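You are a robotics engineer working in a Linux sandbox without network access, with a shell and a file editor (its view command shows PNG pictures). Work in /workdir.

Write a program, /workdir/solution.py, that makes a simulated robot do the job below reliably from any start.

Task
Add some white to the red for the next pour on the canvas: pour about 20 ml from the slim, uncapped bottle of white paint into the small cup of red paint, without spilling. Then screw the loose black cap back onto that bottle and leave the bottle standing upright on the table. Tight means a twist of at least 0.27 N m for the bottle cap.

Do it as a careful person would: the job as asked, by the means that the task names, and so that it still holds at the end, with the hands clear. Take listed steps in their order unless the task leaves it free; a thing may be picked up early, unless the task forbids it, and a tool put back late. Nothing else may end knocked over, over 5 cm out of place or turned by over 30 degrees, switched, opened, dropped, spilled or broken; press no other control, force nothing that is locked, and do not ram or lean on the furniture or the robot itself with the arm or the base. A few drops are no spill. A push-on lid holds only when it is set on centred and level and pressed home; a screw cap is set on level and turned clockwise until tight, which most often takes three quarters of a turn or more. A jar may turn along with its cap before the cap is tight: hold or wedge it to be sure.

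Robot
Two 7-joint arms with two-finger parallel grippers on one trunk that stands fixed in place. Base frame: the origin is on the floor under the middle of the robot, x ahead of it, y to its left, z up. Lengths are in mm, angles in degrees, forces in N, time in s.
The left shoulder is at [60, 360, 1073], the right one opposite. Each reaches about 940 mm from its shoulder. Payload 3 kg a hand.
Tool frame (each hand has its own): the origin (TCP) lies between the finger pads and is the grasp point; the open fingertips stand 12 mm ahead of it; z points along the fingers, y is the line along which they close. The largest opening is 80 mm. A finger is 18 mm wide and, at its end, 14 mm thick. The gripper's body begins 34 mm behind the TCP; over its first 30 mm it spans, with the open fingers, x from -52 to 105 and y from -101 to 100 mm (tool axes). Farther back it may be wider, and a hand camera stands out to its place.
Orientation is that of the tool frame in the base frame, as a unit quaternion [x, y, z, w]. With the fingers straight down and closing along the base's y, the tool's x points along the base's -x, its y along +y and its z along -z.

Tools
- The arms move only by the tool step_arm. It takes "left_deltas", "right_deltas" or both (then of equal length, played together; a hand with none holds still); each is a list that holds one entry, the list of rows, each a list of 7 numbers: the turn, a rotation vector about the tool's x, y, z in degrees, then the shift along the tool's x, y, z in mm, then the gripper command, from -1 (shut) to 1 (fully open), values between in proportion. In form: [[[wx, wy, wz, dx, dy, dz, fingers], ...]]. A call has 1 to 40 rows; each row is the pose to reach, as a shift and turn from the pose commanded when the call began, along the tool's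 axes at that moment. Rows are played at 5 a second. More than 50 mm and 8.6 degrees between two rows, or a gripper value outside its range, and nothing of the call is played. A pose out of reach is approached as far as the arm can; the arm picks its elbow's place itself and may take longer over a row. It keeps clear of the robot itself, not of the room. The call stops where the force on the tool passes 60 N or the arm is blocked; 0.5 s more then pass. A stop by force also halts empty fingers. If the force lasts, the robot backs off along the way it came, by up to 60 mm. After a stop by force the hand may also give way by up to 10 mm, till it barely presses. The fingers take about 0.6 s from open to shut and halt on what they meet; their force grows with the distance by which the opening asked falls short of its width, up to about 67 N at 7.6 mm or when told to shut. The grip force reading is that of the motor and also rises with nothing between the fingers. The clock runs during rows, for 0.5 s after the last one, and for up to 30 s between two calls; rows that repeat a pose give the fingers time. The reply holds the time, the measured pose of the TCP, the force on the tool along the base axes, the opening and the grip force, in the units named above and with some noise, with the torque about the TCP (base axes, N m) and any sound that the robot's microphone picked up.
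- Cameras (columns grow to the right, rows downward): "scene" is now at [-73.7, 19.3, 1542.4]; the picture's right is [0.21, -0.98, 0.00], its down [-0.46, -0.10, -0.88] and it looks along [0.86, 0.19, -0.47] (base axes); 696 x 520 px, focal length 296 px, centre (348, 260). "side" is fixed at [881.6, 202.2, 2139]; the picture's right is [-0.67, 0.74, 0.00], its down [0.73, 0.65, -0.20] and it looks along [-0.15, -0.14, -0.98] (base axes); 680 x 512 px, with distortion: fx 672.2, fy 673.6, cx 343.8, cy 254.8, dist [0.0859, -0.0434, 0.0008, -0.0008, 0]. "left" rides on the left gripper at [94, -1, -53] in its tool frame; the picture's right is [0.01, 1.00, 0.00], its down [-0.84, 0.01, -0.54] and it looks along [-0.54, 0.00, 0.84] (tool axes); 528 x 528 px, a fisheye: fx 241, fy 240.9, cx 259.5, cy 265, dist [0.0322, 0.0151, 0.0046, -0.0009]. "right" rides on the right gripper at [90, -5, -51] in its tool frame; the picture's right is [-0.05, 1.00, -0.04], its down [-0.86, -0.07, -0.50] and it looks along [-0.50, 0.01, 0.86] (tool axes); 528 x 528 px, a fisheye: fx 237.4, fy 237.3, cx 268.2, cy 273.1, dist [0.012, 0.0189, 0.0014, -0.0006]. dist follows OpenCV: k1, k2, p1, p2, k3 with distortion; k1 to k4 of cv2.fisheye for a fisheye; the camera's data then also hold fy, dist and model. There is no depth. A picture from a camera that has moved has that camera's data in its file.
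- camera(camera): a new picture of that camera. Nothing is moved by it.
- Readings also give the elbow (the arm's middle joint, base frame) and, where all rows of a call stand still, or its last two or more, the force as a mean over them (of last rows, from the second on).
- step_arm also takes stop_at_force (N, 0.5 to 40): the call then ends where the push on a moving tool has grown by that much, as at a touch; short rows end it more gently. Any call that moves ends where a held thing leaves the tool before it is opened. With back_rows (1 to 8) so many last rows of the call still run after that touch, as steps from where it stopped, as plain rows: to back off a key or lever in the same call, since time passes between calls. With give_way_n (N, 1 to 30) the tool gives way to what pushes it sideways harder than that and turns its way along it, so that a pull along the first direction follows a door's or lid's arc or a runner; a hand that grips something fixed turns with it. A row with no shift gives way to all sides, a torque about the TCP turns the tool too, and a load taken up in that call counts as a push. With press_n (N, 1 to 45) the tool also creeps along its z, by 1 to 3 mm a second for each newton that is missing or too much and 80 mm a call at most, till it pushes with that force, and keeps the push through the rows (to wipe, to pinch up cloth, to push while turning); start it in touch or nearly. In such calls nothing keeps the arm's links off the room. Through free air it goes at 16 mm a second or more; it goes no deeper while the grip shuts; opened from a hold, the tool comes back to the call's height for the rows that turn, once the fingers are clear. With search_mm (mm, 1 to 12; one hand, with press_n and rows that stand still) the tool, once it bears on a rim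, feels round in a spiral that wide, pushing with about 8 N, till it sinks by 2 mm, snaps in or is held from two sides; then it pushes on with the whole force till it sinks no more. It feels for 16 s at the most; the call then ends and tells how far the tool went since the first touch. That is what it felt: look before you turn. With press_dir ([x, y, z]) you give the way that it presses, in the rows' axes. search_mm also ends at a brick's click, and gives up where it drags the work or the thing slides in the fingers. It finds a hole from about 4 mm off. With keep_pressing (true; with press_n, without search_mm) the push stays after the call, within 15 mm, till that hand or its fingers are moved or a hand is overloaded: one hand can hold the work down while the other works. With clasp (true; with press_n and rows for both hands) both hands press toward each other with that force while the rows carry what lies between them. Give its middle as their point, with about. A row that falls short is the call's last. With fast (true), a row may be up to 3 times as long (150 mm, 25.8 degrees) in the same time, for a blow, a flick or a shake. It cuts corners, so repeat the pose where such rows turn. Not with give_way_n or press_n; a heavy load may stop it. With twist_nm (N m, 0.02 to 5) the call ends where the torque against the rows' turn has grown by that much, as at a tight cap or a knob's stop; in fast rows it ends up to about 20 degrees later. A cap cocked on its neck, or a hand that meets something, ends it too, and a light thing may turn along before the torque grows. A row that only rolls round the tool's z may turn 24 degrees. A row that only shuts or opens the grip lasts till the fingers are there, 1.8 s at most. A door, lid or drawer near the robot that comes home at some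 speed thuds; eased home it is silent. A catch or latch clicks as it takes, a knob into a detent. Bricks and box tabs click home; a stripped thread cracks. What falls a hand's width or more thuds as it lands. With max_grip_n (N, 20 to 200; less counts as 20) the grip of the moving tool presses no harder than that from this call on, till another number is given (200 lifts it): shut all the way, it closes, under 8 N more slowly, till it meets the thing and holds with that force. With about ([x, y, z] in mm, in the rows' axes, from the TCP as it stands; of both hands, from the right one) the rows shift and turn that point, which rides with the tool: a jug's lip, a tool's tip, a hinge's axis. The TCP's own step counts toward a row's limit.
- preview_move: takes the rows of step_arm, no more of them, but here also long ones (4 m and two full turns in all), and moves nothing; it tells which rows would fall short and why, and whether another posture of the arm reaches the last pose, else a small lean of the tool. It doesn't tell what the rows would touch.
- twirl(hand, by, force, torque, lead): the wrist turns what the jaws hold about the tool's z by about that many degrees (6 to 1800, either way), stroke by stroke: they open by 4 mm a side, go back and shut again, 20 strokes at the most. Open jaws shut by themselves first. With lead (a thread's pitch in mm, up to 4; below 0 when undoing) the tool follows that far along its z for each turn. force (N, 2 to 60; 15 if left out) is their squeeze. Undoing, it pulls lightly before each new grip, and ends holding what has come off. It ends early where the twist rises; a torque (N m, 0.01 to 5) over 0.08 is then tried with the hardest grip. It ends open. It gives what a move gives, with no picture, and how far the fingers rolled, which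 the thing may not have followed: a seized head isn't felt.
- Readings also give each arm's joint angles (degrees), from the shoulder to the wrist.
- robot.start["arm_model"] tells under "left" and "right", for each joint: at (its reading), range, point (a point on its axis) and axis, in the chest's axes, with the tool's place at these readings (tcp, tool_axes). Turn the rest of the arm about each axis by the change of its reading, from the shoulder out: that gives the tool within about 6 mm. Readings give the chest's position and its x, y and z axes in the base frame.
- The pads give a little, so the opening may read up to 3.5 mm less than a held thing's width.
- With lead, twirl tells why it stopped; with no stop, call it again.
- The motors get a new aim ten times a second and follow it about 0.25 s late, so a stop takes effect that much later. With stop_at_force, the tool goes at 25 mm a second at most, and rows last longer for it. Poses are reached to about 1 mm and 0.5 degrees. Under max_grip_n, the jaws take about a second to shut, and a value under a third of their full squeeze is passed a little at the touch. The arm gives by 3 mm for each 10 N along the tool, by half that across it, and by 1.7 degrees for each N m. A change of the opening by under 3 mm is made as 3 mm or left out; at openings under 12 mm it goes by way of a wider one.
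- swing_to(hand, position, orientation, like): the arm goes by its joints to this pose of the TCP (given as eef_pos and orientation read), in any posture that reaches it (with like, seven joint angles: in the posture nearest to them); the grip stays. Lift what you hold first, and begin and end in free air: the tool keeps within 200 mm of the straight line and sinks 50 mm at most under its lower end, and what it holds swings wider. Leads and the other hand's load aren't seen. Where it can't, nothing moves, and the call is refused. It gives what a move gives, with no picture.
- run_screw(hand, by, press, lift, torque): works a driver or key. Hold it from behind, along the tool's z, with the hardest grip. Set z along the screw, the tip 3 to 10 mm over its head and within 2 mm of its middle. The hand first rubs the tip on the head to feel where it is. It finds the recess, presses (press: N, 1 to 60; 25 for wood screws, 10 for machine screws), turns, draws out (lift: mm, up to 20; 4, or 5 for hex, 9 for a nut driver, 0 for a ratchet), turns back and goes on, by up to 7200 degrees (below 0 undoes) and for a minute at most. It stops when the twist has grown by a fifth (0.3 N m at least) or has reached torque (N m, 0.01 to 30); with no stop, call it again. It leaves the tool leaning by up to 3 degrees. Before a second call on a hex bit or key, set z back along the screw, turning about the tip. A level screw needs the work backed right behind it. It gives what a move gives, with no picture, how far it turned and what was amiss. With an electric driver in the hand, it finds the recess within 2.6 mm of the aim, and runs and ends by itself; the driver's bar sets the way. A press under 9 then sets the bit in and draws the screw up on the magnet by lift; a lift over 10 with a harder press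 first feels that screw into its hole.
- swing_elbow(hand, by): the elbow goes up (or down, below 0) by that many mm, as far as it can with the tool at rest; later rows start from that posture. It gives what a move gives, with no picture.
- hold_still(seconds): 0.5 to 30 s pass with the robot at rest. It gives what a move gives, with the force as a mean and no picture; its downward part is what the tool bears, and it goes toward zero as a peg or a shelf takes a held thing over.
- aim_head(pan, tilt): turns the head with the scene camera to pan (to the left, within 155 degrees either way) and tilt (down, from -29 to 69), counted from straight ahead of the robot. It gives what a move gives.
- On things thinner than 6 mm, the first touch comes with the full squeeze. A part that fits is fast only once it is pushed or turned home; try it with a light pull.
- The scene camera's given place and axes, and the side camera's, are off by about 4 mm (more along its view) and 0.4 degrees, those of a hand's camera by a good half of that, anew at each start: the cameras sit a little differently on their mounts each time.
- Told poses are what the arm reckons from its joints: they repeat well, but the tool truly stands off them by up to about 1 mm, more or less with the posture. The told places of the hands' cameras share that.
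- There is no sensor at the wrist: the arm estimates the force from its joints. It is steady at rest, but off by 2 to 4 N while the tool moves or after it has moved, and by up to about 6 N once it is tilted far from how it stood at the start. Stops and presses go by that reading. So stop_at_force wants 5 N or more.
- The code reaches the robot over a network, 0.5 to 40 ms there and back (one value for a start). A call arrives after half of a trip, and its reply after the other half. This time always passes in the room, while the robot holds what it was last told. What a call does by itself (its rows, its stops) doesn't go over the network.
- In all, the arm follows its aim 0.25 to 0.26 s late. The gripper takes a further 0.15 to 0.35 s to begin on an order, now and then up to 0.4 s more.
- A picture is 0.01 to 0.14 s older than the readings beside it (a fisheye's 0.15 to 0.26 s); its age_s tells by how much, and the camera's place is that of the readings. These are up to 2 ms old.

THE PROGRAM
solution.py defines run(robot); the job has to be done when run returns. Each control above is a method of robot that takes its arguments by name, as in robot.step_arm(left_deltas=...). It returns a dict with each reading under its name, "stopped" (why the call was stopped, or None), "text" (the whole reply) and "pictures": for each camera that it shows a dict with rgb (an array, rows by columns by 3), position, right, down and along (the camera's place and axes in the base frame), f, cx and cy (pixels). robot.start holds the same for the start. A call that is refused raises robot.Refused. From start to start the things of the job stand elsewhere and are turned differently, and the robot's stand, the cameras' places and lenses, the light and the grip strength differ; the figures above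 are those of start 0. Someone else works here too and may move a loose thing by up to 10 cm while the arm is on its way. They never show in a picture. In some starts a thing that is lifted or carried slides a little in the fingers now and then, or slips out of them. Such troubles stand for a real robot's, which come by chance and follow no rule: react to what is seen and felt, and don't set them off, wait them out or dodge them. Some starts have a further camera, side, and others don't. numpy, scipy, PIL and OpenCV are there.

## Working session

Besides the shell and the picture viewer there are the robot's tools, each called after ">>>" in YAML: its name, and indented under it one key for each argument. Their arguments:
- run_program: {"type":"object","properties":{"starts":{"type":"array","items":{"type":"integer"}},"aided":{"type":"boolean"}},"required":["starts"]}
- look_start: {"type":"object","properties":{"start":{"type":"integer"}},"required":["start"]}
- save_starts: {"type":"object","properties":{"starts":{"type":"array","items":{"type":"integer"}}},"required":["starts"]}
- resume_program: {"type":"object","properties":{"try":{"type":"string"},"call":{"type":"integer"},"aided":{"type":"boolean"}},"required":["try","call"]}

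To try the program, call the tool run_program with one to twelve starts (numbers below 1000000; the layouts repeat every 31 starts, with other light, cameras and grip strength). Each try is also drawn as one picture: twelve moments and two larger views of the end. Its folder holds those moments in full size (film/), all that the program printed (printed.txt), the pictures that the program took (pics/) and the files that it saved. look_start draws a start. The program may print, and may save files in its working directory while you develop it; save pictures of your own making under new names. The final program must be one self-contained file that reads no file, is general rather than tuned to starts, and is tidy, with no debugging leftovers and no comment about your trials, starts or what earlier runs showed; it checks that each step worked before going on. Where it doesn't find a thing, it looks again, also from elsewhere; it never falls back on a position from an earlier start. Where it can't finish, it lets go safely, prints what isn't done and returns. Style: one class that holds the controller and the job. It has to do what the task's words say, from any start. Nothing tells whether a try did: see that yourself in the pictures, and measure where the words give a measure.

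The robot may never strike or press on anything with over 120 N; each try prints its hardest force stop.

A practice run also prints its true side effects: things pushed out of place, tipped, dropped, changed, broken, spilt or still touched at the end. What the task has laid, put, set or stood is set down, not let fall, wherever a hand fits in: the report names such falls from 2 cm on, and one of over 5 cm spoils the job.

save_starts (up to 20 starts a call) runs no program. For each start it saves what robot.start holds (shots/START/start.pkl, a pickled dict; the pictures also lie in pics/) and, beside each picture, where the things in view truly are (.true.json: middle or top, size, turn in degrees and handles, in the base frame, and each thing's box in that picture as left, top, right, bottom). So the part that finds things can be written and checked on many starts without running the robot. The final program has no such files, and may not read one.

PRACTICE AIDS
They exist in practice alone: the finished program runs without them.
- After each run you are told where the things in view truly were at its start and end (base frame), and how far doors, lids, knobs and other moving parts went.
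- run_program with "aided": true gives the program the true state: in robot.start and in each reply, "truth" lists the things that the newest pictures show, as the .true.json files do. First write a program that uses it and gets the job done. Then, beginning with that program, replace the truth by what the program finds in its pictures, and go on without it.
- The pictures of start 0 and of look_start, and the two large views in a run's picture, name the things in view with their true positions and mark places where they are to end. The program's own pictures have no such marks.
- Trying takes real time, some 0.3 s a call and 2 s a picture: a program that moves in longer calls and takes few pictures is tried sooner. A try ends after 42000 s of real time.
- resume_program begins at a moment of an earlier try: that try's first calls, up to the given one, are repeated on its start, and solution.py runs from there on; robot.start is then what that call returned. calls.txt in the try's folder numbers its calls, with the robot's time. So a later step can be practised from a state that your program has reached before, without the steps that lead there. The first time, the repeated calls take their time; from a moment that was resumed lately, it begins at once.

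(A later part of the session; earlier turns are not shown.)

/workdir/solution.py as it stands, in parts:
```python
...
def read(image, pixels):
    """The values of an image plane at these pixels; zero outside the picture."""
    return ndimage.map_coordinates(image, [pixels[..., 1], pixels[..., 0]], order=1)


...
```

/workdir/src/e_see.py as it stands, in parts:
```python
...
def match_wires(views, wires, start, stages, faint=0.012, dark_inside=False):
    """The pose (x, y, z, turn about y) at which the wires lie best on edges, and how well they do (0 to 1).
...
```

>>> run_program:
  starts: [1048,1049,1050,1051,1052,1053,1054,1055,1056,1057,1058,1059]

```text
start 1048: the program crashed; ended at 41 s after 38 calls; force stops 0; side effects: none; picture: runs/053_start1048/film.png
truly, at the start (base frame, mm): white paint bottle middle [875.0, 30.0, 883.0], turned 160.0 degrees; red paint cup middle [726.0, 195.0, 833.0], turned -147.0 degrees; bottle cap middle [833.0, -131.0, 815.0], turned -108.0 degrees; green-tipped stir stick middle [978.0, 152.0, 855.0], turned 137.0 degrees
truly, at the end (base frame, mm): white paint bottle middle [875.0, 30.0, 883.0], turned 160.0 degrees; red paint cup middle [726.0, 195.0, 833.0], turned -147.0 degrees; green-tipped stir stick middle [978.0, 152.0, 855.0], turned 137.0 degrees; green paint cup middle [995.0, 135.0, 833.0], turned -65.0 degrees; bottle cap middle [833.0, -131.0, 815.0], turned -108.0 degrees; scale tare button middle [960.0, -144.0, 826.0], slid to -0.0 (shut 0.0, open 2.0); scale middle [1055.0, -106.0, 816.0], turned -101.0 degrees; blue-tipped stir stick middle [1132.0, 120.0, 852.0], turned -144.0 degrees; blue paint cup middle [1150.0, 132.0, 833.0], turned -40.0 degrees; sponge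 middle [1003.0, -310.0, 823.0]; clear mixing cup middle [1269.0, -16.0, 833.0], turned -123.0 degrees; orange pot lid middle [1214.0, -186.0, 849.0], turned to -0.0 degrees (shut 0.0, open 130.0); orange-lidded pot middle [1215.0, -186.0, 827.0], turned -84.0 degrees; yellow-tipped stir stick middle [1278.0, 154.0, 856.0], turned 174.0 degrees; yellow paint cup middle [1303.0, 151.0, 833.0], turned -54.0 degrees
truly, parts that move: scale tare button slides from 0 (shut) to 2 (open) mm: -0 at the start, -0 to -0 on the way, -0 at the end; orange pot lid turns from 0 (shut) to 130 (open) degrees: -0 at the start, -0 to -0 on the way, -0 at the end
Traceback (most recent call last):
  File "solution.py", line 1543, in run
    PaintJob(robot).do()
    ~~~~~~~~~~~~~~~~~~^^
  File "solution.py", line 1529, in do
    steps[0][1]()
    ~~~~~~~~~~~^^
  File "solution.py", line 1218, in pour
    self.hold_bottle()
    ~~~~~~~~~~~~~~~~^^
  File "solution.py", line 1079, in hold_bottle
    self.take_bottle(plan)
    ~~~~~~~~~~~~~~~~^^^^^^
  File "solution.py", line 1094, in take_bottle
    self.grip_bottle(hand)
    ~~~~~~~~~~~~~~~~^^^^^^
  File "solution.py", line 1109, in grip_bottle
    self.gauge_paint(mouth)
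    ~~~~~~~~~~~~~~~~^^^^^^^
  File "solution.py", line 1309, in gauge_paint
    level = paint_level(self.look("left", shots=2), mouth, self.level(), 6 if self.portions else 15)
  File "solution.py", line 555, in paint_level
    mouth = match_wires(view, label, [*mouth, 0], [((2, 2, 2, 0), (0.4, 0.4, 0.4, 1)),
            ~~~~~~~~~~~^^^^^^^^^^^^^^^^^^^^^^^^^^^^^^^^^^^^^^^^^^^^^^^^^^^^^^^^^^^^^^^
  File "solution.py", line 500, in match_wires
    sights = [(view, edges(view)) for view in views]
                                              ^^^^^
TypeError: 'types.SimpleNamespace' object is not iterable

start 1049: the program crashed; ended at 42 s after 39 calls; force stops 0; side effects: none; picture: runs/053_start1049/film.png
truly, at the start (base frame, mm): white paint bottle middle [781.0, -7.0, 883.0], turned 107.0 degrees; red paint cup middle [789.0, 237.0, 833.0], turned -116.0 degrees
truly, at the end (base frame, mm): white paint bottle middle [781.0, -7.0, 883.0], turned 107.0 degrees; red paint cup middle [789.0, 237.0, 833.0], turned -116.0 degrees; green-tipped stir stick middle [989.0, -8.0, 854.0], turned 78.0 degrees; green paint cup middle [984.0, -31.0, 833.0], turned -124.0 degrees; bottle cap middle [817.0, -281.0, 815.0], turned -72.0 degrees; scale tare button middle [960.0, -272.0, 826.0], slid to -0.0 (shut 0.0, open 2.0); blue-tipped stir stick middle [1124.0, -95.0, 852.0], turned -150.0 degrees; scale middle [1057.0, -241.0, 816.0], turned -105.0 degrees; blue paint cup middle [1142.0, -84.0, 833.0], turned -46.0 degrees
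truly, parts that move: scale tare button slides from 0 (shut) to 2 (open) mm: -0 at the start, -0 to -0 on the way, -0 at the end
Traceback (most recent call last):
  File "solution.py", line 1543, in run
    PaintJob(robot).do()
    ~~~~~~~~~~~~~~~~~~^^
  File "solution.py", line 1529, in do
    steps[0][1]()
    ~~~~~~~~~~~^^
  File "solution.py", line 1218, in pour
    self.hold_bottle()
    ~~~~~~~~~~~~~~~~^^
  File "solution.py", line 1079, in hold_bottle
    self.take_bottle(plan)
    ~~~~~~~~~~~~~~~~^^^^^^
  File "solution.py", line 1094, in take_bottle
    self.grip_bottle(hand)
    ~~~~~~~~~~~~~~~~^^^^^^
  File "solution.py", line 1109, in grip_bottle
    self.gauge_paint(mouth)
    ~~~~~~~~~~~~~~~~^^^^^^^
  File "solution.py", line 1309, in gauge_paint
    level = paint_level(self.look("left", shots=2), mouth, self.level(), 6 if self.portions else 15)
  File "solution.py", line 555, in paint_level
    mouth = match_wires(view, label, [*mouth, 0], [((2, 2, 2, 0), (0.4, 0.4, 0.4, 1)),
            ~~~~~~~~~~~^^^^^^^^^^^^^^^^^^^^^^^^^^^^^^^^^^^^^^^^^^^^^^^^^^^^^^^^^^^^^^^
  File "solution.py", line 500, in match_wires
    sights = [(view, edges(view)) for view in views]
                                              ^^^^^
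TypeError: 'types.SimpleNamespace' object is not iterable

start 1050: the program crashed; ended at 43 s after 39 calls; force stops 0; side effects: none; picture: runs/053_start1050/film.png
truly, at the start (base frame, mm): white paint bottle middle [778.0, -66.0, 872.0], turned 60.0 degrees; red paint cup middle [769.0, 34.0, 821.0], turned 58.0 degrees; bottle cap middle [786.0, -261.0, 803.0], turned -90.0 degrees
truly, at the end (base frame, mm): white paint bottle middle [778.0, -66.0, 872.0], turned 60.0 degrees; red paint cup middle [769.0, 34.0, 821.0], turned 58.0 degrees; green-tipped stir stick middle [963.0, -62.0, 843.0], turned 159.0 degrees; bottle cap middle [786.0, -261.0, 803.0], turned -90.0 degrees; green paint cup middle [986.0, -70.0, 821.0], turned -43.0 degrees; scale tare button middle [891.0, -258.0, 814.0], slid to -0.0 (shut 0.0, open 2.0); scale middle [987.0, -223.0, 804.0], turned -103.0 degrees; blue-tipped stir stick middle [1099.0, -30.0, 841.0], turned -144.0 degrees; blue paint cup middle [1116.0, -18.0, 821.0], turned -40.0 degrees; sponge middle [909.0, -416.0, 811.0]
truly, parts that move: scale tare button slides from 0 (shut) to 2 (open) mm: -0 at the start, -0 to -0 on the way, -0 at the end
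Traceback (most recent call last):
  File "solution.py", line 1543, in run
    PaintJob(robot).do()
    ~~~~~~~~~~~~~~~~~~^^
  File "solution.py", line 1529, in do
    steps[0][1]()
    ~~~~~~~~~~~^^
  File "solution.py", line 1218, in pour
    self.hold_bottle()
    ~~~~~~~~~~~~~~~~^^
  File "solution.py", line 1079, in hold_bottle
    self.take_bottle(plan)
    ~~~~~~~~~~~~~~~~^^^^^^
  File "solution.py", line 1094, in take_bottle
    self.grip_bottle(hand)
    ~~~~~~~~~~~~~~~~^^^^^^
  File "solution.py", line 1109, in grip_bottle
    self.gauge_paint(mouth)
    ~~~~~~~~~~~~~~~~^^^^^^^
  File "solution.py", line 1309, in gauge_paint
    level = paint_level(self.look("left", shots=2), mouth, self.level(), 6 if self.portions else 15)
  File "solution.py", line 555, in paint_level
    mouth = match_wires(view, label, [*mouth, 0], [((2, 2, 2, 0), (0.4, 0.4, 0.4, 1)),
            ~~~~~~~~~~~^^^^^^^^^^^^^^^^^^^^^^^^^^^^^^^^^^^^^^^^^^^^^^^^^^^^^^^^^^^^^^^
  File "solution.py", line 500, in match_wires
    sights = [(view, edges(view)) for view in views]
                                              ^^^^^
TypeError: 'types.SimpleNamespace' object is not iterable

start 1051: the program crashed; ended at 44 s after 41 calls; force stops 0; side effects: none; picture: runs/053_start1051/film.png
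truly, at the start (base frame, mm): white paint bottle middle [727.0, 5.0, 874.0], turned -138.0 degrees; red paint cup middle [742.0, 262.0, 824.0], turned -64.0 degrees; bottle cap middle [830.0, -172.0, 806.0], turned -119.0 degrees
truly, at the end (base frame, mm): white paint bottle middle [727.0, 5.0, 874.0], turned -138.0 degrees; red paint cup middle [742.0, 262.0, 824.0], turned -64.0 degrees; bottle cap middle [830.0, -172.0, 806.0], turned -119.0 degrees; scale tare button middle [962.0, -147.0, 817.0], slid to -0.0 (shut 0.0, open 2.0); green-tipped stir stick middle [1027.0, 139.0, 846.0], turned 139.0 degrees; green paint cup middle [1045.0, 124.0, 824.0], turned -63.0 degrees; scale middle [1054.0, -101.0, 807.0], turned -96.0 degrees; blue-tipped stir stick middle [1119.0, 77.0, 843.0], turned -141.0 degrees; blue paint cup middle [1135.0, 91.0, 824.0], turned -37.0 degrees
truly, parts that move: scale tare button slides from 0 (shut) to 2 (open) mm: -0 at the start, -0 to -0 on the way, -0 at the end
Traceback (most recent call last):
  File "solution.py", line 1543, in run
    PaintJob(robot).do()
    ~~~~~~~~~~~~~~~~~~^^
  File "solution.py", line 1529, in do
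    steps[0][1]()
    ~~~~~~~~~~~^^
  File "solution.py", line 1218, in pour
    self.hold_bottle()
    ~~~~~~~~~~~~~~~~^^
  File "solution.py", line 1079, in hold_bottle
    self.take_bottle(plan)
    ~~~~~~~~~~~~~~~~^^^^^^
  File "solution.py", line 1094, in take_bottle
    self.grip_bottle(hand)
    ~~~~~~~~~~~~~~~~^^^^^^
  File "solution.py", line 1109, in grip_bottle
    self.gauge_paint(mouth)
    ~~~~~~~~~~~~~~~~^^^^^^^
  File "solution.py", line 1309, in gauge_paint
    level = paint_level(self.look("left", shots=2), mouth, self.level(), 6 if self.portions else 15)
  File "solution.py", line 555, in paint_level
    mouth = match_wires(view, label, [*mouth, 0], [((2, 2, 2, 0), (0.4, 0.4, 0.4, 1)),
            ~~~~~~~~~~~^^^^^^^^^^^^^^^^^^^^^^^^^^^^^^^^^^^^^^^^^^^^^^^^^^^^^^^^^^^^^^^
  File "solution.py", line 500, in match_wires
    sights = [(view, edges(view)) for view in views]
                                              ^^^^^
TypeError: 'types.SimpleNamespace' object is not iterable

start 1052: the program crashed; ended at 42 s after 39 calls; force stops 0; side effects: none; picture: runs/053_start1052/film.png
truly, at the start (base frame, mm): white paint bottle middle [757.0, 57.0, 873.0], turned -149.0 degrees; red paint cup middle [753.0, 226.0, 823.0], turned 149.0 degrees; bottle cap middle [839.0, -141.0, 804.0], turned -56.0 degrees
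truly, at the end (base frame, mm): white paint bottle middle [757.0, 57.0, 873.0], turned -149.0 degrees; red paint cup middle [753.0, 226.0, 823.0], turned 149.0 degrees; bottle cap middle [839.0, -141.0, 804.0], turned -56.0 degrees; green paint cup middle [953.0, 150.0, 823.0], turned -124.0 degrees; green-tipped stir stick middle [958.0, 173.0, 844.0], turned 78.0 degrees; scale tare button middle [945.0, -135.0, 815.0], slid to -0.0 (shut 0.0, open 2.0); blue-tipped stir stick middle [1056.0, 70.0, 842.0], turned -178.0 degrees; blue paint cup middle [1078.0, 71.0, 823.0], turned -74.0 degrees; scale middle [1046.0, -118.0, 805.0], turned -113.0 degrees
truly, parts that move: scale tare button slides from 0 (shut) to 2 (open) mm: -0 at the start, -0 to -0 on the way, -0 at the end
Traceback (most recent call last):
  File "solution.py", line 1543, in run
    PaintJob(robot).do()
    ~~~~~~~~~~~~~~~~~~^^
  File "solution.py", line 1529, in do
    steps[0][1]()
    ~~~~~~~~~~~^^
  File "solution.py", line 1218, in pour
    self.hold_bottle()
    ~~~~~~~~~~~~~~~~^^
  File "solution.py", line 1079, in hold_bottle
    self.take_bottle(plan)
    ~~~~~~~~~~~~~~~~^^^^^^
  File "solution.py", line 1094, in take_bottle
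    self.grip_bottle(hand)
    ~~~~~~~~~~~~~~~~^^^^^^
  File "solution.py", line 1109, in grip_bottle
    self.gauge_paint(mouth)
    ~~~~~~~~~~~~~~~~^^^^^^^
  File "solution.py", line 1309, in gauge_paint
    level = paint_level(self.look("left", shots=2), mouth, self.level(), 6 if self.portions else 15)
  File "solution.py", line 555, in paint_level
    mouth = match_wires(view, label, [*mouth, 0], [((2, 2, 2, 0), (0.4, 0.4, 0.4, 1)),
            ~~~~~~~~~~~^^^^^^^^^^^^^^^^^^^^^^^^^^^^^^^^^^^^^^^^^^^^^^^^^^^^^^^^^^^^^^^
  File "solution.py", line 500, in match_wires
    sights = [(view, edges(view)) for view in views]
                                              ^^^^^
TypeError: 'types.SimpleNamespace' object is not iterable

start 1053: the program crashed; ended at 42 s after 38 calls; force stops 0; side effects: none; picture: runs/053_start1053/film.png
truly, at the start (base frame, mm): white paint bottle middle [790.0, -106.0, 878.0], turned -137.0 degrees; red paint cup middle [785.0, 93.0, 828.0], turned -154.0 degrees; bottle cap middle [797.0, -187.0, 810.0], turned -78.0 degrees
truly, at the end (base frame, mm): white paint bottle middle [790.0, -106.0, 878.0], turned -137.0 degrees; red paint cup middle [785.0, 93.0, 828.0], turned -154.0 degrees; bottle cap middle [797.0, -187.0, 810.0], turned -78.0 degrees; scale tare button middle [905.0, -195.0, 821.0], slid to -0.0 (shut 0.0, open 2.0); scale middle [999.0, -155.0, 811.0], turned -100.0 degrees; sponge middle [927.0, -360.0, 818.0]; green paint cup middle [1072.0, 87.0, 828.0], turned -131.0 degrees; green-tipped stir stick middle [1080.0, 109.0, 850.0], turned 71.0 degrees; blue-tipped stir stick middle [1153.0, 33.0, 847.0], turned 108.0 degrees; blue paint cup middle [1160.0, 12.0, 828.0], turned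 -148.0 degrees; orange pot lid middle [1185.0, -283.0, 844.0], turned to -0.0 degrees (shut 0.0, open 130.0); orange-lidded pot middle [1186.0, -284.0, 822.0], turned -150.0 degrees; clear mixing cup middle [1232.0, -124.0, 828.0], turned -84.0 degrees
truly, parts that move: scale tare button slides from 0 (shut) to 2 (open) mm: -0 at the start, -0 to -0 on the way, -0 at the end; orange pot lid turns from 0 (shut) to 130 (open) degrees: -0 at the start, -0 to -0 on the way, -0 at the end
Traceback (most recent call last):
  File "solution.py", line 1543, in run
    PaintJob(robot).do()
    ~~~~~~~~~~~~~~~~~~^^
  File "solution.py", line 1529, in do
    steps[0][1]()
    ~~~~~~~~~~~^^
  File "solution.py", line 1218, in pour
    self.hold_bottle()
    ~~~~~~~~~~~~~~~~^^
  File "solution.py", line 1079, in hold_bottle
    self.take_bottle(plan)
    ~~~~~~~~~~~~~~~~^^^^^^
  File "solution.py", line 1094, in take_bottle
    self.grip_bottle(hand)
    ~~~~~~~~~~~~~~~~^^^^^^
  File "solution.py", line 1109, in grip_bottle
    self.gauge_paint(mouth)
    ~~~~~~~~~~~~~~~~^^^^^^^
  File "solution.py", line 1309, in gauge_paint
    level = paint_level(self.look("left", shots=2), mouth, self.level(), 6 if self.portions else 15)
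  File "solution.py", line 555, in paint_level
    mouth = match_wires(view, label, [*mouth, 0], [((2, 2, 2, 0), (0.4, 0.4, 0.4, 1)),
            ~~~~~~~~~~~^^^^^^^^^^^^^^^^^^^^^^^^^^^^^^^^^^^^^^^^^^^^^^^^^^^^^^^^^^^^^^^
  File "solution.py", line 500, in match_wires
    sights = [(view, edges(view)) for view in views]
                                              ^^^^^
TypeError: 'types.SimpleNamespace' object is not iterable

start 1054: the program crashed; ended at 44 s after 38 calls; force stops 0; side effects: none; picture: runs/053_start1054/film.png
truly, at the start (base frame, mm): white paint bottle middle [876.0, 222.0, 881.0], turned -102.0 degrees; red paint cup middle [675.0, 129.0, 831.0], turned 165.0 degrees; bottle cap middle [799.0, -122.0, 812.0], turned -59.0 degrees
truly, at the end (base frame, mm): white paint bottle middle [876.0, 222.0, 881.0], turned -102.0 degrees; red paint cup middle [675.0, 129.0, 831.0], turned 165.0 degrees; green-tipped stir stick middle [933.0, 130.0, 852.0], turned 171.0 degrees; green paint cup middle [957.0, 126.0, 831.0], turned -31.0 degrees; blue-tipped stir stick middle [1040.0, 83.0, 850.0], turned -162.0 degrees; blue paint cup middle [1060.0, 90.0, 831.0], turned -58.0 degrees; yellow-tipped stir stick middle [1150.0, 162.0, 853.0], turned 108.0 degrees; yellow paint cup middle [1158.0, 139.0, 831.0], turned -121.0 degrees; bottle cap middle [799.0, -122.0, 812.0], turned -59.0 degrees; scale middle [1026.0, -105.0, 813.0], turned -86.0 degrees; clear mixing cup middle [1214.0, 30.0, 831.0], turned -130.0 degrees; scale tare button middle [944.0, -165.0, 823.0], slid to -0.0 (shut 0.0, open 2.0); wet canvas middle [1214.0, 467.0, 822.0], turned -113.0 degrees
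truly, parts that move: scale tare button slides from 0 (shut) to 2 (open) mm: -0 at the start, -0 to -0 on the way, -0 at the end
Traceback (most recent call last):
  File "solution.py", line 1543, in run
    PaintJob(robot).do()
    ~~~~~~~~~~~~~~~~~~^^
  File "solution.py", line 1529, in do
    steps[0][1]()
    ~~~~~~~~~~~^^
  File "solution.py", line 1218, in pour
    self.hold_bottle()
    ~~~~~~~~~~~~~~~~^^
  File "solution.py", line 1079, in hold_bottle
    self.take_bottle(plan)
    ~~~~~~~~~~~~~~~~^^^^^^
  File "solution.py", line 1094, in take_bottle
    self.grip_bottle(hand)
    ~~~~~~~~~~~~~~~~^^^^^^
  File "solution.py", line 1109, in grip_bottle
    self.gauge_paint(mouth)
    ~~~~~~~~~~~~~~~~^^^^^^^
  File "solution.py", line 1309, in gauge_paint
    level = paint_level(self.look("left", shots=2), mouth, self.level(), 6 if self.portions else 15)
  File "solution.py", line 555, in paint_level
    mouth = match_wires(view, label, [*mouth, 0], [((2, 2, 2, 0), (0.4, 0.4, 0.4, 1)),
            ~~~~~~~~~~~^^^^^^^^^^^^^^^^^^^^^^^^^^^^^^^^^^^^^^^^^^^^^^^^^^^^^^^^^^^^^^^
  File "solution.py", line 500, in match_wires
    sights = [(view, edges(view)) for view in views]
                                              ^^^^^
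TypeError: 'types.SimpleNamespace' object is not iterable

start 1055: the program crashed; ended at 42 s after 39 calls; force stops 0; side effects: none; picture: runs/053_start1055/film.png
truly, at the start (base frame, mm): white paint bottle middle [742.0, -71.0, 885.0], turned -102.0 degrees; red paint cup middle [703.0, 223.0, 835.0], turned 44.0 degrees; bottle cap middle [755.0, -220.0, 816.0], turned -73.0 degrees; scale tare button middle [890.0, -234.0, 827.0], slid to -0.0 (shut 0.0, open 2.0)
truly, at the end (base frame, mm): white paint bottle middle [742.0, -71.0, 885.0], turned -102.0 degrees; red paint cup middle [703.0, 223.0, 835.0], turned 44.0 degrees; bottle cap middle [755.0, -220.0, 816.0], turned -73.0 degrees; green-tipped stir stick middle [931.0, 44.0, 856.0], turned 110.0 degrees; green paint cup middle [939.0, 21.0, 835.0], turned -92.0 degrees; scale tare button middle [890.0, -234.0, 827.0], slid to -0.0 (shut 0.0, open 2.0); blue-tipped stir stick middle [1022.0, -37.0, 854.0], turned -173.0 degrees; blue paint cup middle [1044.0, -34.0, 835.0], turned -69.0 degrees; scale middle [991.0, -252.0, 817.0], turned -133.0 degrees; sponge middle [913.0, -386.0, 825.0]
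truly, parts that move: scale tare button slides from 0 (shut) to 2 (open) mm: -0 at the start, -0 to -0 on the way, -0 at the end; spray bottle trigger turns from 0 (shut) to 20 (open) degrees: -0 at the start, -0 to -0 on the way, -0 at the end
Traceback (most recent call last):
  File "solution.py", line 1543, in run
    PaintJob(robot).do()
    ~~~~~~~~~~~~~~~~~~^^
  File "solution.py", line 1529, in do
    steps[0][1]()
    ~~~~~~~~~~~^^
  File "solution.py", line 1218, in pour
    self.hold_bottle()
    ~~~~~~~~~~~~~~~~^^
  File "solution.py", line 1079, in hold_bottle
    self.take_bottle(plan)
    ~~~~~~~~~~~~~~~~^^^^^^
  File "solution.py", line 1094, in take_bottle
    self.grip_bottle(hand)
    ~~~~~~~~~~~~~~~~^^^^^^
  File "solution.py", line 1109, in grip_bottle
    self.gauge_paint(mouth)
    ~~~~~~~~~~~~~~~~^^^^^^^
  File "solution.py", line 1309, in gauge_paint
    level = paint_level(self.look("left", shots=2), mouth, self.level(), 6 if self.portions else 15)
  File "solution.py", line 555, in paint_level
    mouth = match_wires(view, label, [*mouth, 0], [((2, 2, 2, 0), (0.4, 0.4, 0.4, 1)),
            ~~~~~~~~~~~^^^^^^^^^^^^^^^^^^^^^^^^^^^^^^^^^^^^^^^^^^^^^^^^^^^^^^^^^^^^^^^
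  File "solution.py", line 500, in match_wires
    sights = [(view, edges(view)) for view in views]
                                              ^^^^^
TypeError: 'types.SimpleNamespace' object is not iterable

start 1056: the program crashed; ended at 41 s after 38 calls; force stops 0; side effects: none; picture: runs/053_start1056/film.png
truly, at the start (base frame, mm): white paint bottle middle [828.0, 34.0, 879.0], turned 110.0 degrees; red paint cup middle [752.0, 157.0, 829.0], turned -95.0 degrees; bottle cap middle [745.0, -256.0, 811.0], turned -66.0 degrees
truly, at the end (base frame, mm): white paint bottle middle [828.0, 34.0, 879.0], turned 110.0 degrees; red paint cup middle [752.0, 157.0, 829.0], turned -95.0 degrees; green-tipped stir stick middle [935.0, -32.0, 851.0], turned 124.0 degrees; green paint cup middle [948.0, -51.0, 829.0], turned -78.0 degrees; blue-tipped stir stick middle [1029.0, 1.0, 848.0], turned -142.0 degrees; blue paint cup middle [1046.0, 14.0, 829.0], turned -38.0 degrees; bottle cap middle [745.0, -256.0, 811.0], turned -66.0 degrees; yellow-tipped stir stick middle [1143.0, -42.0, 852.0], turned 84.0 degrees; yellow paint cup middle [1141.0, -66.0, 829.0], turned -144.0 degrees; scale middle [980.0, -285.0, 812.0], turned -101.0 degrees; scale tare button middle [885.0, -323.0, 822.0], slid to -0.0 (shut 0.0, open 2.0); clear mixing cup middle [1198.0, -164.0, 829.0], turned -81.0 degrees
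truly, parts that move: scale tare button slides from 0 (shut) to 2 (open) mm: -0 at the start, -0 to -0 on the way, -0 at the end
Traceback (most recent call last):
  File "solution.py", line 1543, in run
    PaintJob(robot).do()
    ~~~~~~~~~~~~~~~~~~^^
  File "solution.py", line 1529, in do
    steps[0][1]()
    ~~~~~~~~~~~^^
  File "solution.py", line 1218, in pour
    self.hold_bottle()
    ~~~~~~~~~~~~~~~~^^
  File "solution.py", line 1079, in hold_bottle
    self.take_bottle(plan)
    ~~~~~~~~~~~~~~~~^^^^^^
  File "solution.py", line 1094, in take_bottle
    self.grip_bottle(hand)
    ~~~~~~~~~~~~~~~~^^^^^^
  File "solution.py", line 1109, in grip_bottle
    self.gauge_paint(mouth)
    ~~~~~~~~~~~~~~~~^^^^^^^
  File "solution.py", line 1309, in gauge_paint
    level = paint_level(self.look("left", shots=2), mouth, self.level(), 6 if self.portions else 15)
  File "solution.py", line 555, in paint_level
    mouth = match_wires(view, label, [*mouth, 0], [((2, 2, 2, 0), (0.4, 0.4, 0.4, 1)),
            ~~~~~~~~~~~^^^^^^^^^^^^^^^^^^^^^^^^^^^^^^^^^^^^^^^^^^^^^^^^^^^^^^^^^^^^^^^
  File "solution.py", line 500, in match_wires
    sights = [(view, edges(view)) for view in views]
                                              ^^^^^
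TypeError: 'types.SimpleNamespace' object is not iterable

start 1057: the program crashed; ended at 45 s after 41 calls; force stops 0; side effects: none; picture: runs/053_start1057/film.png
truly, at the start (base frame, mm): white paint bottle middle [763.0, -169.0, 870.0], turned -5.0 degrees; red paint cup middle [869.0, -4.0, 820.0], turned -41.0 degrees
truly, at the end (base frame, mm): white paint bottle middle [763.0, -169.0, 870.0], turned -5.0 degrees; red paint cup middle [869.0, -4.0, 820.0], turned -41.0 degrees; bottle cap middle [788.0, -240.0, 801.0], turned -100.0 degrees; scale tare button middle [927.0, -315.0, 813.0], slid to -0.0 (shut 0.0, open 2.0); scale middle [1002.0, -246.0, 802.0], turned -80.0 degrees; sponge middle [917.0, -410.0, 810.0]; green paint cup middle [1062.0, -3.0, 820.0], turned -122.0 degrees; green-tipped stir stick middle [1066.0, 21.0, 841.0], turned 80.0 degrees; blue-tipped stir stick middle [1132.0, -78.0, 839.0], turned -146.0 degrees; blue paint cup middle [1149.0, -66.0, 820.0], turned -42.0 degrees; spray bottle trigger middle [1096.0, -453.0, 960.0], turned to -0.0 degrees (shut 0.0, open 20.0)
truly, parts that move: scale tare button slides from 0 (shut) to 2 (open) mm: -0 at the start, -0 to -0 on the way, -0 at the end; spray bottle trigger turns from 0 (shut) to 20 (open) degrees: -0 at the start, -0 to -0 on the way, -0 at the end
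Traceback (most recent call last):
  File "solution.py", line 1543, in run
    PaintJob(robot).do()
    ~~~~~~~~~~~~~~~~~~^^
  File "solution.py", line 1529, in do
    steps[0][1]()
    ~~~~~~~~~~~^^
  File "solution.py", line 1218, in pour
    self.hold_bottle()
    ~~~~~~~~~~~~~~~~^^
  File "solution.py", line 1079, in hold_bottle
    self.take_bottle(plan)
    ~~~~~~~~~~~~~~~~^^^^^^
  File "solution.py", line 1094, in take_bottle
    self.grip_bottle(hand)
    ~~~~~~~~~~~~~~~~^^^^^^
  File "solution.py", line 1109, in grip_bottle
    self.gauge_paint(mouth)
    ~~~~~~~~~~~~~~~~^^^^^^^
  File "solution.py", line 1309, in gauge_paint
    level = paint_level(self.look("left", shots=2), mouth, self.level(), 6 if self.portions else 15)
  File "solution.py", line 555, in paint_level
    mouth = match_wires(view, label, [*mouth, 0], [((2, 2, 2, 0), (0.4, 0.4, 0.4, 1)),
            ~~~~~~~~~~~^^^^^^^^^^^^^^^^^^^^^^^^^^^^^^^^^^^^^^^^^^^^^^^^^^^^^^^^^^^^^^^
  File "solution.py", line 500, in match_wires
    sights = [(view, edges(view)) for view in views]
                                              ^^^^^
TypeError: 'types.SimpleNamespace' object is not iterable

start 1058: the program crashed; ended at 42 s after 39 calls; force stops 0; side effects: none; picture: runs/053_start1058/film.png
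truly, at the start (base frame, mm): white paint bottle middle [759.0, 29.0, 880.0], turned 160.0 degrees; red paint cup middle [885.0, 422.0, 830.0], turned -152.0 degrees
truly, at the end (base frame, mm): white paint bottle middle [759.0, 29.0, 880.0], turned 160.0 degrees; red paint cup middle [885.0, 422.0, 830.0], turned -152.0 degrees; bottle cap middle [868.0, -77.0, 811.0], turned -57.0 degrees; scale tare button middle [1002.0, 29.0, 822.0], slid to -0.0 (shut 0.0, open 2.0); green paint cup middle [1006.0, 241.0, 830.0], turned -133.0 degrees; green-tipped stir stick middle [1015.0, 263.0, 851.0], turned 69.0 degrees; scale middle [1102.0, 9.0, 812.0], turned -134.0 degrees; sponge middle [1114.0, -204.0, 820.0]; blue-tipped stir stick middle [1168.0, 159.0, 849.0], turned 145.0 degrees; blue paint cup middle [1186.0, 147.0, 830.0], turned -110.0 degrees
truly, parts that move: scale tare button slides from 0 (shut) to 2 (open) mm: -0 at the start, -0 to -0 on the way, -0 at the end
Traceback (most recent call last):
  File "solution.py", line 1543, in run
    PaintJob(robot).do()
    ~~~~~~~~~~~~~~~~~~^^
  File "solution.py", line 1529, in do
    steps[0][1]()
    ~~~~~~~~~~~^^
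  File "solution.py", line 1218, in pour
    self.hold_bottle()
    ~~~~~~~~~~~~~~~~^^
  File "solution.py", line 1079, in hold_bottle
    self.take_bottle(plan)
    ~~~~~~~~~~~~~~~~^^^^^^
  File "solution.py", line 1094, in take_bottle
    self.grip_bottle(hand)
    ~~~~~~~~~~~~~~~~^^^^^^
  File "solution.py", line 1109, in grip_bottle
    self.gauge_paint(mouth)
    ~~~~~~~~~~~~~~~~^^^^^^^
  File "solution.py", line 1309, in gauge_paint
    level = paint_level(self.look("left", shots=2), mouth, self.level(), 6 if self.portions else 15)
  File "solution.py", line 555, in paint_level
    mouth = match_wires(view, label, [*mouth, 0], [((2, 2, 2, 0), (0.4, 0.4, 0.4, 1)),
            ~~~~~~~~~~~^^^^^^^^^^^^^^^^^^^^^^^^^^^^^^^^^^^^^^^^^^^^^^^^^^^^^^^^^^^^^^^
  File "solution.py", line 500, in match_wires
    sights = [(view, edges(view)) for view in views]
                                              ^^^^^
TypeError: 'types.SimpleNamespace' object is not iterable

start 1059: the program crashed; ended at 41 s after 38 calls; force stops 0; side effects: none; picture: runs/053_start1059/film.png
truly, at the start (base frame, mm): white paint bottle middle [677.0, 175.0, 883.0], turned 106.0 degrees; red paint cup middle [873.0, 321.0, 833.0], turned -35.0 degrees; bottle cap middle [766.0, -138.0, 815.0], turned -107.0 degrees
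truly, at the end (base frame, mm): white paint bottle middle [677.0, 175.0, 883.0], turned 106.0 degrees; red paint cup middle [873.0, 321.0, 833.0], turned -35.0 degrees; green-tipped stir stick middle [944.0, 59.0, 855.0], turned 93.0 degrees; green paint cup middle [946.0, 35.0, 833.0], turned -109.0 degrees; bottle cap middle [766.0, -138.0, 815.0], turned -107.0 degrees; blue-tipped stir stick middle [1060.0, 33.0, 852.0], turned -164.0 degrees; scale tare button middle [911.0, -168.0, 826.0], slid to -0.0 (shut 0.0, open 2.0); blue paint cup middle [1081.0, 39.0, 833.0], turned -60.0 degrees
truly, parts that move: scale tare button slides from 0 (shut) to 2 (open) mm: -0 at the start, -0 to -0 on the way, -0 at the end; spray bottle trigger turns from 0 (shut) to 20 (open) degrees: -0 at the start, -0 to -0 on the way, -0 at the end
Traceback (most recent call last):
  File "solution.py", line 1543, in run
    PaintJob(robot).do()
    ~~~~~~~~~~~~~~~~~~^^
  File "solution.py", line 1529, in do
    steps[0][1]()
    ~~~~~~~~~~~^^
  File "solution.py", line 1218, in pour
    self.hold_bottle()
    ~~~~~~~~~~~~~~~~^^
  File "solution.py", line 1079, in hold_bottle
    self.take_bottle(plan)
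    ~~~~~~~~~~~~~~~~^^^^^^
  File "solution.py", line 1094, in take_bottle
    self.grip_bottle(hand)
    ~~~~~~~~~~~~~~~~^^^^^^
  File "solution.py", line 1109, in grip_bottle
    self.gauge_paint(mouth)
    ~~~~~~~~~~~~~~~~^^^^^^^
  File "solution.py", line 1309, in gauge_paint
    level = paint_level(self.look("left", shots=2), mouth, self.level(), 6 if self.portions else 15)
  File "solution.py", line 555, in paint_level
    mouth = match_wires(view, label, [*mouth, 0], [((2, 2, 2, 0), (0.4, 0.4, 0.4, 1)),
            ~~~~~~~~~~~^^^^^^^^^^^^^^^^^^^^^^^^^^^^^^^^^^^^^^^^^^^^^^^^^^^^^^^^^^^^^^^
  File "solution.py", line 500, in match_wires
    sights = [(view, edges(view)) for view in views]
                                              ^^^^^
TypeError: 'types.SimpleNamespace' object is not iterable
```

```bash
cd /workdir && grep -n "match_wires" src/*.py && sed -n '/^def paint_level/,/^def /p' src/e_see.py
```

```text
src/e_see.py:216:def match_wires(views, wires, start, stages, faint=0.012, dark_inside=False):
src/e_see.py:262:        pose, score = match_wires(around, wires, [0, 0, 0, 0], stages, faint=0.02, dark_inside=True)
src/e_see.py:288:    mouth = match_wires(view, label, [*mouth, 0], [((2, 2, 2, 0), (0.4, 0.4, 0.4, 1)),
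src/n_look.py:129:            pose, score = match_wires([view], wires, [guess[0], *rim[1:], 0], [stage], faint=0.06, dark_inside=True)
src/n_look.py:143:            fits.append(match_wires([view], bottle_wires(), [*self.mouth, self.lean + change], stages))
def paint_level(view, mouth, guess, span):
    """How high the paint stands in the upright bottle, within span of the guess; None where that isn't seen.

    The view looks down through the shoulder at the paint's far edge; the label's top gives the bottle's exact place.
    """
    label = ring(-56.5 * UP, 26.4)[:2]
    mouth = match_wires(view, label, [*mouth, 0], [((2, 2, 2, 0), (0.4, 0.4, 0.4, 1)),
                                                   ((0.45, 0.45, 0.45, 0), (0.1, 0.1, 0.1, 1))], faint=0.3)[0][:3]
    levels = guess + np.arange(-span, span, 0.1)
    outward = heading(azimuth(mouth - view.place) + np.linspace(-100, 100, 80))
    points = mouth + (levels[:, None, None] - BOTTLE_HEIGHT) * UP + PAINT_RADIUS * outward
    pixels = project(view, points)
    inward = edge_normals(view, points, np.cross(UP, outward))
    image = np.log(cv2.GaussianBlur(view.grey, (0, 0), 1.0) + 20)
    down, across = np.gradient(image - 0.7 * cv2.GaussianBlur(image, (0, 0), 2.5))
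    slope = (read(across, pixels) + 1j * read(down, pixels)) / inward
    scores = (np.abs(slope) / np.hypot(np.abs(slope), 0.008) * np.exp(-0.5 * (np.angle(slope) / 0.3) ** 2)).mean(1)
    near = np.abs(levels - levels[scores.argmax()]) < 1.5
    level = levels[near][slope.real.mean(1)[near].argmax()]
    return level if scores.max() > 0.48 and abs(level - guess) < span - 0.3 else None


def neck_colours(view, mouth, axis):
```

```bash
cd /workdir && python - <<'EOF'
p='src/e_see.py'
s=open(p).read()
old='''    mouth = match_wires(view, label, [*mouth, 0], [((2, 2, 2, 0), (0.4, 0.4, 0.4, 1)),
                                                   ((0.45, 0.45, 0.45, 0), (0.1, 0.1, 0.1, 1))], faint=0.3)[0][:3]
'''
new='''    stages = [((2, 2, 2, 0), (0.4, 0.4, 0.4, 1)), ((0.45, 0.45, 0.45, 0), (0.1, 0.1, 0.1, 1))]
    mouth = match_wires([view], label, [*mouth, 0], stages, faint=0.3)[0][:3]
'''
assert old in s
open(p,'w').write(s.replace(old,new))
EOF
cat src/*.py > solution.py; awk 'length>120{print FILENAME": "FNR}' solution.py; python -c "import ast;ast.parse(open('solution.py').read())"; cat smoke.py | head -30; sed -n '/^def match_wires/,/^def find_wheel/p' src/e_see.py
```

```text
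import dv,pickle,os,numpy as np
import solution as S
M=dv.metas('/workdir/runs/023_start27'); st=pickle.load(open('/workdir/shots/27/start.pkl','rb')); os.chdir('/tmp/smoke')
class Rb:
    start=st; Refused=KeyError; t=0; m=None
    def r(s,dt): s.t+=dt; return {**s.m['st'],'time_s':s.t,'text':'','pictures':{'left':dv.picture(s.m)},'truth':list(s.m['truth'].values())}
    def hold_still(s,seconds): return s.r(seconds)
    def camera(s,camera): return s.r(0.3)
rb=Rb(); j=S.Weigh(rb); j.camera_offsets=dv.offsets(M); j.colour_casts={'left':np.ones(3)}
rb.m=m=dv.get(M,'left','grip_bottle'); j.call('hold_still',seconds=1); j.move=lambda *a,**k:None
p,F=j.hand_frame('left'); seen=j.see_mouth('left',(10,6,8)); j.gauge_paint(p+F@seen[0]); j.gauge_paint(p+F@seen[0])
P=[m for m in M if m['tag']=='see_paint'][:14]
for k in('cup','table','mouth','lean','holder'): setattr(j,k,P[1]['job'][k])
def tip(plan,tilt,pace): rb.m=min(P,key=lambda m:abs(np.degrees(np.arccos((dv.tpose(m,'left')[1]@S.level_tool(0).T)[2,2]))-tilt))
j.tip=tip; tip(0,60,0); j.let_flow(None,18); print(j.poured); print(open('log.txt').read()[-2600:])
def match_wires(views, wires, start, stages, faint=0.012, dark_inside=False):
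    """The pose (x, y, z, turn about y) at which the wires lie best on edges, and how well they do (0 to 1).

    Each stage tries a grid round the best pose so far: it gives the spans, then the steps. Edges
    with less contrast than faint count for less.
    """
    def edges(view):
        down, across = np.gradient(np.log(cv2.GaussianBlur(view.grey, (0, 0), 1.2) + 20))
        slope = across + 1j * down
        return view.valid * np.abs(slope) / np.hypot(np.abs(slope), faint) * np.exp(1j * power * np.angle(slope))

    def agreement(view, field, points, along):
        pixels = project(view, points)
        normal = (unit(project(view, points + 0.1 * along) - pixels) @ [-1j, 1]) ** power
        return (read(field.real, pixels) * normal.real + read(field.imag, pixels) * normal.imag).mean(1)

    power, best = 1 if dark_inside else 2, np.array(start, float)
    sights = [(view, edges(view)) for view in views]
    for spans, steps in stages:
        offsets = [step * np.arange(-(span // step), span // step + 1) for span, step in zip(spans, steps)]
        places, results = best[:3] + grid(*offsets[:3]).reshape(-1, 1, 3), []
        for lean in best[3] + offsets[3]:
            points, along = (part @ turn([0, 1, 0], lean).T for part in wires)
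            scores = np.mean([agreement(*sight, places + points, along) for sight in sights], 0)
            results.append((scores.max(), *places[scores.argmax(), 0], lean))
        score, best = max(results)[0], np.array(max(results)[1:])
    return best, score


def find_wheel(views, cells, allowed):
```

>>> run_program:
  starts: [1060,1061]

```text
start 1060: the program ran to its end; ended at 254 s after 185 calls; force stops 0; side effects: none; picture: runs/054_start1060/film.png
truly, at the start (base frame, mm): white paint bottle middle [757.0, 182.0, 883.0], turned 3.0 degrees; red paint cup middle [781.0, 342.0, 833.0], turned -62.0 degrees; bottle cap middle [789.0, -118.0, 815.0], turned -138.0 degrees
truly, at the end (base frame, mm): white paint bottle middle [710.0, 46.0, 883.0], turned -3.0 degrees; red paint cup middle [781.0, 342.0, 833.0], turned -62.0 degrees
truly, parts that move: scale tare button slides from 0 (shut) to 2 (open) mm: -0 at the start, -0 to -0 on the way, -0 at the end; spray bottle trigger turns from 0 (shut) to 20 (open) degrees: -0 at the start, -0 to -0 on the way, -0 at the end
Done: about 19 ml poured, the cap is tight and the bottle stands.

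start 1061: the program ran to its end; ended at 553 s after 412 calls; force stops 0; side effects: none; picture: runs/054_start1061/film.png
truly, at the start (base frame, mm): white paint bottle middle [716.0, -233.0, 870.0], turned 72.0 degrees; red paint cup middle [903.0, 112.0, 819.0], turned -150.0 degrees
truly, at the end (base frame, mm): white paint bottle middle [755.0, -13.0, 870.0], turned 85.0 degrees; red paint cup middle [903.0, 112.0, 819.0], turned -150.0 degrees
truly, parts that move: scale tare button slides from 0 (shut) to 2 (open) mm: -0 at the start, -0 to -0 on the way, -0 at the end; spray bottle trigger turns from 0 (shut) to 20 (open) degrees: -0 at the start, -0 to -0 on the way, -0 at the end; orange pot lid turns from 0 (shut) to 130 (open) degrees: -0 at the start, -0 to -0 on the way, -0 at the end
Setback in screwing the cap on: the bottle has slid in the fingers
Setback in screwing the cap on: the bottle has slid in the fingers
Setback in screwing the cap on: the bottle has slid in the fingers
Setback in screwing the cap on: the bottle has slid in the fingers
Done: about 19 ml poured, the cap is tight and the bottle stands.
```

```bash
cd /workdir && cat lc; ls runs/054_start1061; ls runs/054_start1061/pics | wc -l; cut -c1-150 runs/054_start1061/calls.txt | sed -n '150,300p'
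```

```text
#!/bin/bash
# lc run start from-pattern lines
W=260 /workdir/lg $1 $2 | sed -n "/$3/,\$p" | grep -v "match_wires\|plan_cap_grasp\|touch_down\|check_grip" | sed 's/cup\[[^]]*\] t0 *//; s/ r[0-9]* / /' | awk '/ pic /{k=$0; sub(/^[^[]*/,"",k); if(k==p) next; p=k} {print}' | cut -c1-${W:-150} | head -${4:-50}
calls.txt
film
film.png
pics
printed.txt
solution.py
220
150 169.5 s hold_still
151 169.5 s camera
152 169.6 s camera
153 169.6 s camera
154 172.1 s step_arm
155 176.1 s swing_to
156 177.6 s step_arm
157 178.6 s hold_still
158 178.6 s camera
159 181.0 s step_arm
160 182.1 s hold_still
161 182.1 s camera
162 183.3 s step_arm
163 184.3 s hold_still
164 184.4 s camera
165 186.0 s step_arm
166 187.0 s hold_still
167 187.0 s camera
168 187.9 s step_arm
169 189.2 s step_arm
170 190.2 s hold_still
171 190.3 s camera
172 193.6 s step_arm
173 194.6 s hold_still
174 194.6 s camera
175 195.4 s step_arm
176 196.1 s step_arm
177 196.8 s step_arm
178 205.5 s step_arm
179 206.8 s step_arm
180 208.2 s step_arm
181 209.7 s step_arm
182 210.8 s step_arm
183 211.8 s hold_still
184 211.8 s camera
185 213.5 s step_arm
186 215.7 s step_arm
187 218.0 s step_arm
188 221.4 s swing_to
189 223.1 s step_arm
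190 224.1 s hold_still
191 224.2 s camera
192 225.9 s step_arm
193 229.0 s step_arm
194 230.0 s hold_still
195 230.0 s camera
196 232.0 s step_arm
197 233.0 s hold_still
198 233.0 s camera
199 234.9 s step_arm
200 236.0 s aim_head
201 237.0 s hold_still
202 237.0 s camera
203 241.2 s step_arm
204 242.2 s hold_still
205 242.2 s camera
206 242.3 s camera
207 242.3 s camera
208 244.9 s step_arm
209 248.9 s swing_to
210 250.4 s step_arm
211 251.4 s hold_still
212 251.5 s camera
213 253.9 s step_arm
214 254.9 s hold_still
215 254.9 s camera
216 256.2 s step_arm
217 257.2 s hold_still
218 257.2 s camera
219 258.9 s step_arm
220 260.0 s hold_still
221 260.0 s camera
222 260.9 s step_arm
223 261.6 s step_arm
224 262.9 s step_arm
225 264.0 s hold_still
226 264.0 s camera
227 267.2 s step_arm
228 268.2 s hold_still
229 268.3 s camera
230 269.3 s step_arm
231 270.1 s step_arm
232 270.8 s step_arm
233 278.0 s step_arm
234 279.4 s step_arm
235 280.8 s step_arm
236 281.7 s step_arm
237 283.0 s step_arm
238 284.0 s hold_still
239 284.1 s camera
240 285.9 s step_arm
241 288.1 s step_arm
242 290.2 s step_arm
243 293.6 s swing_to
244 295.3 s step_arm
245 296.3 s hold_still
246 296.4 s camera
247 298.1 s step_arm
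248 301.0 s step_arm
249 302.0 s hold_still
250 302.1 s camera
251 304.0 s step_arm
252 305.0 s hold_still
253 305.1 s camera
254 307.0 s step_arm
255 308.0 s aim_head
256 309.0 s hold_still
257 309.1 s camera
258 313.9 s step_arm
259 314.9 s hold_still
260 314.9 s camera
261 314.9 s camera
262 315.0 s camera
263 318.3 s step_arm
264 322.4 s swing_to
265 323.9 s step_arm
266 324.9 s hold_still
267 325.0 s camera
268 327.4 s step_arm
269 328.4 s hold_still
270 328.4 s camera
271 329.6 s step_arm
272 330.7 s hold_still
273 330.7 s camera
274 332.3 s step_arm
275 333.4 s hold_still
276 333.4 s camera
277 334.3 s step_arm
278 335.0 s step_arm
279 335.7 s step_arm
280 337.0 s step_arm
281 338.1 s hold_still
282 338.1 s camera
283 341.3 s step_arm
284 342.3 s hold_still
285 342.4 s camera
286 343.4 s step_arm
287 344.1 s step_arm
288 344.8 s step_arm
289 353.3 s step_arm
290 354.7 s step_arm
291 355.6 s step_arm
292 357.0 s step_arm
293 358.3 s step_arm
294 359.4 s hold_still
295 359.4 s camera
296 361.3 s step_arm
297 363.4 s step_arm
298 365.7 s step_arm
299 369.1 s swing_to
300 371.0 s step_arm
```

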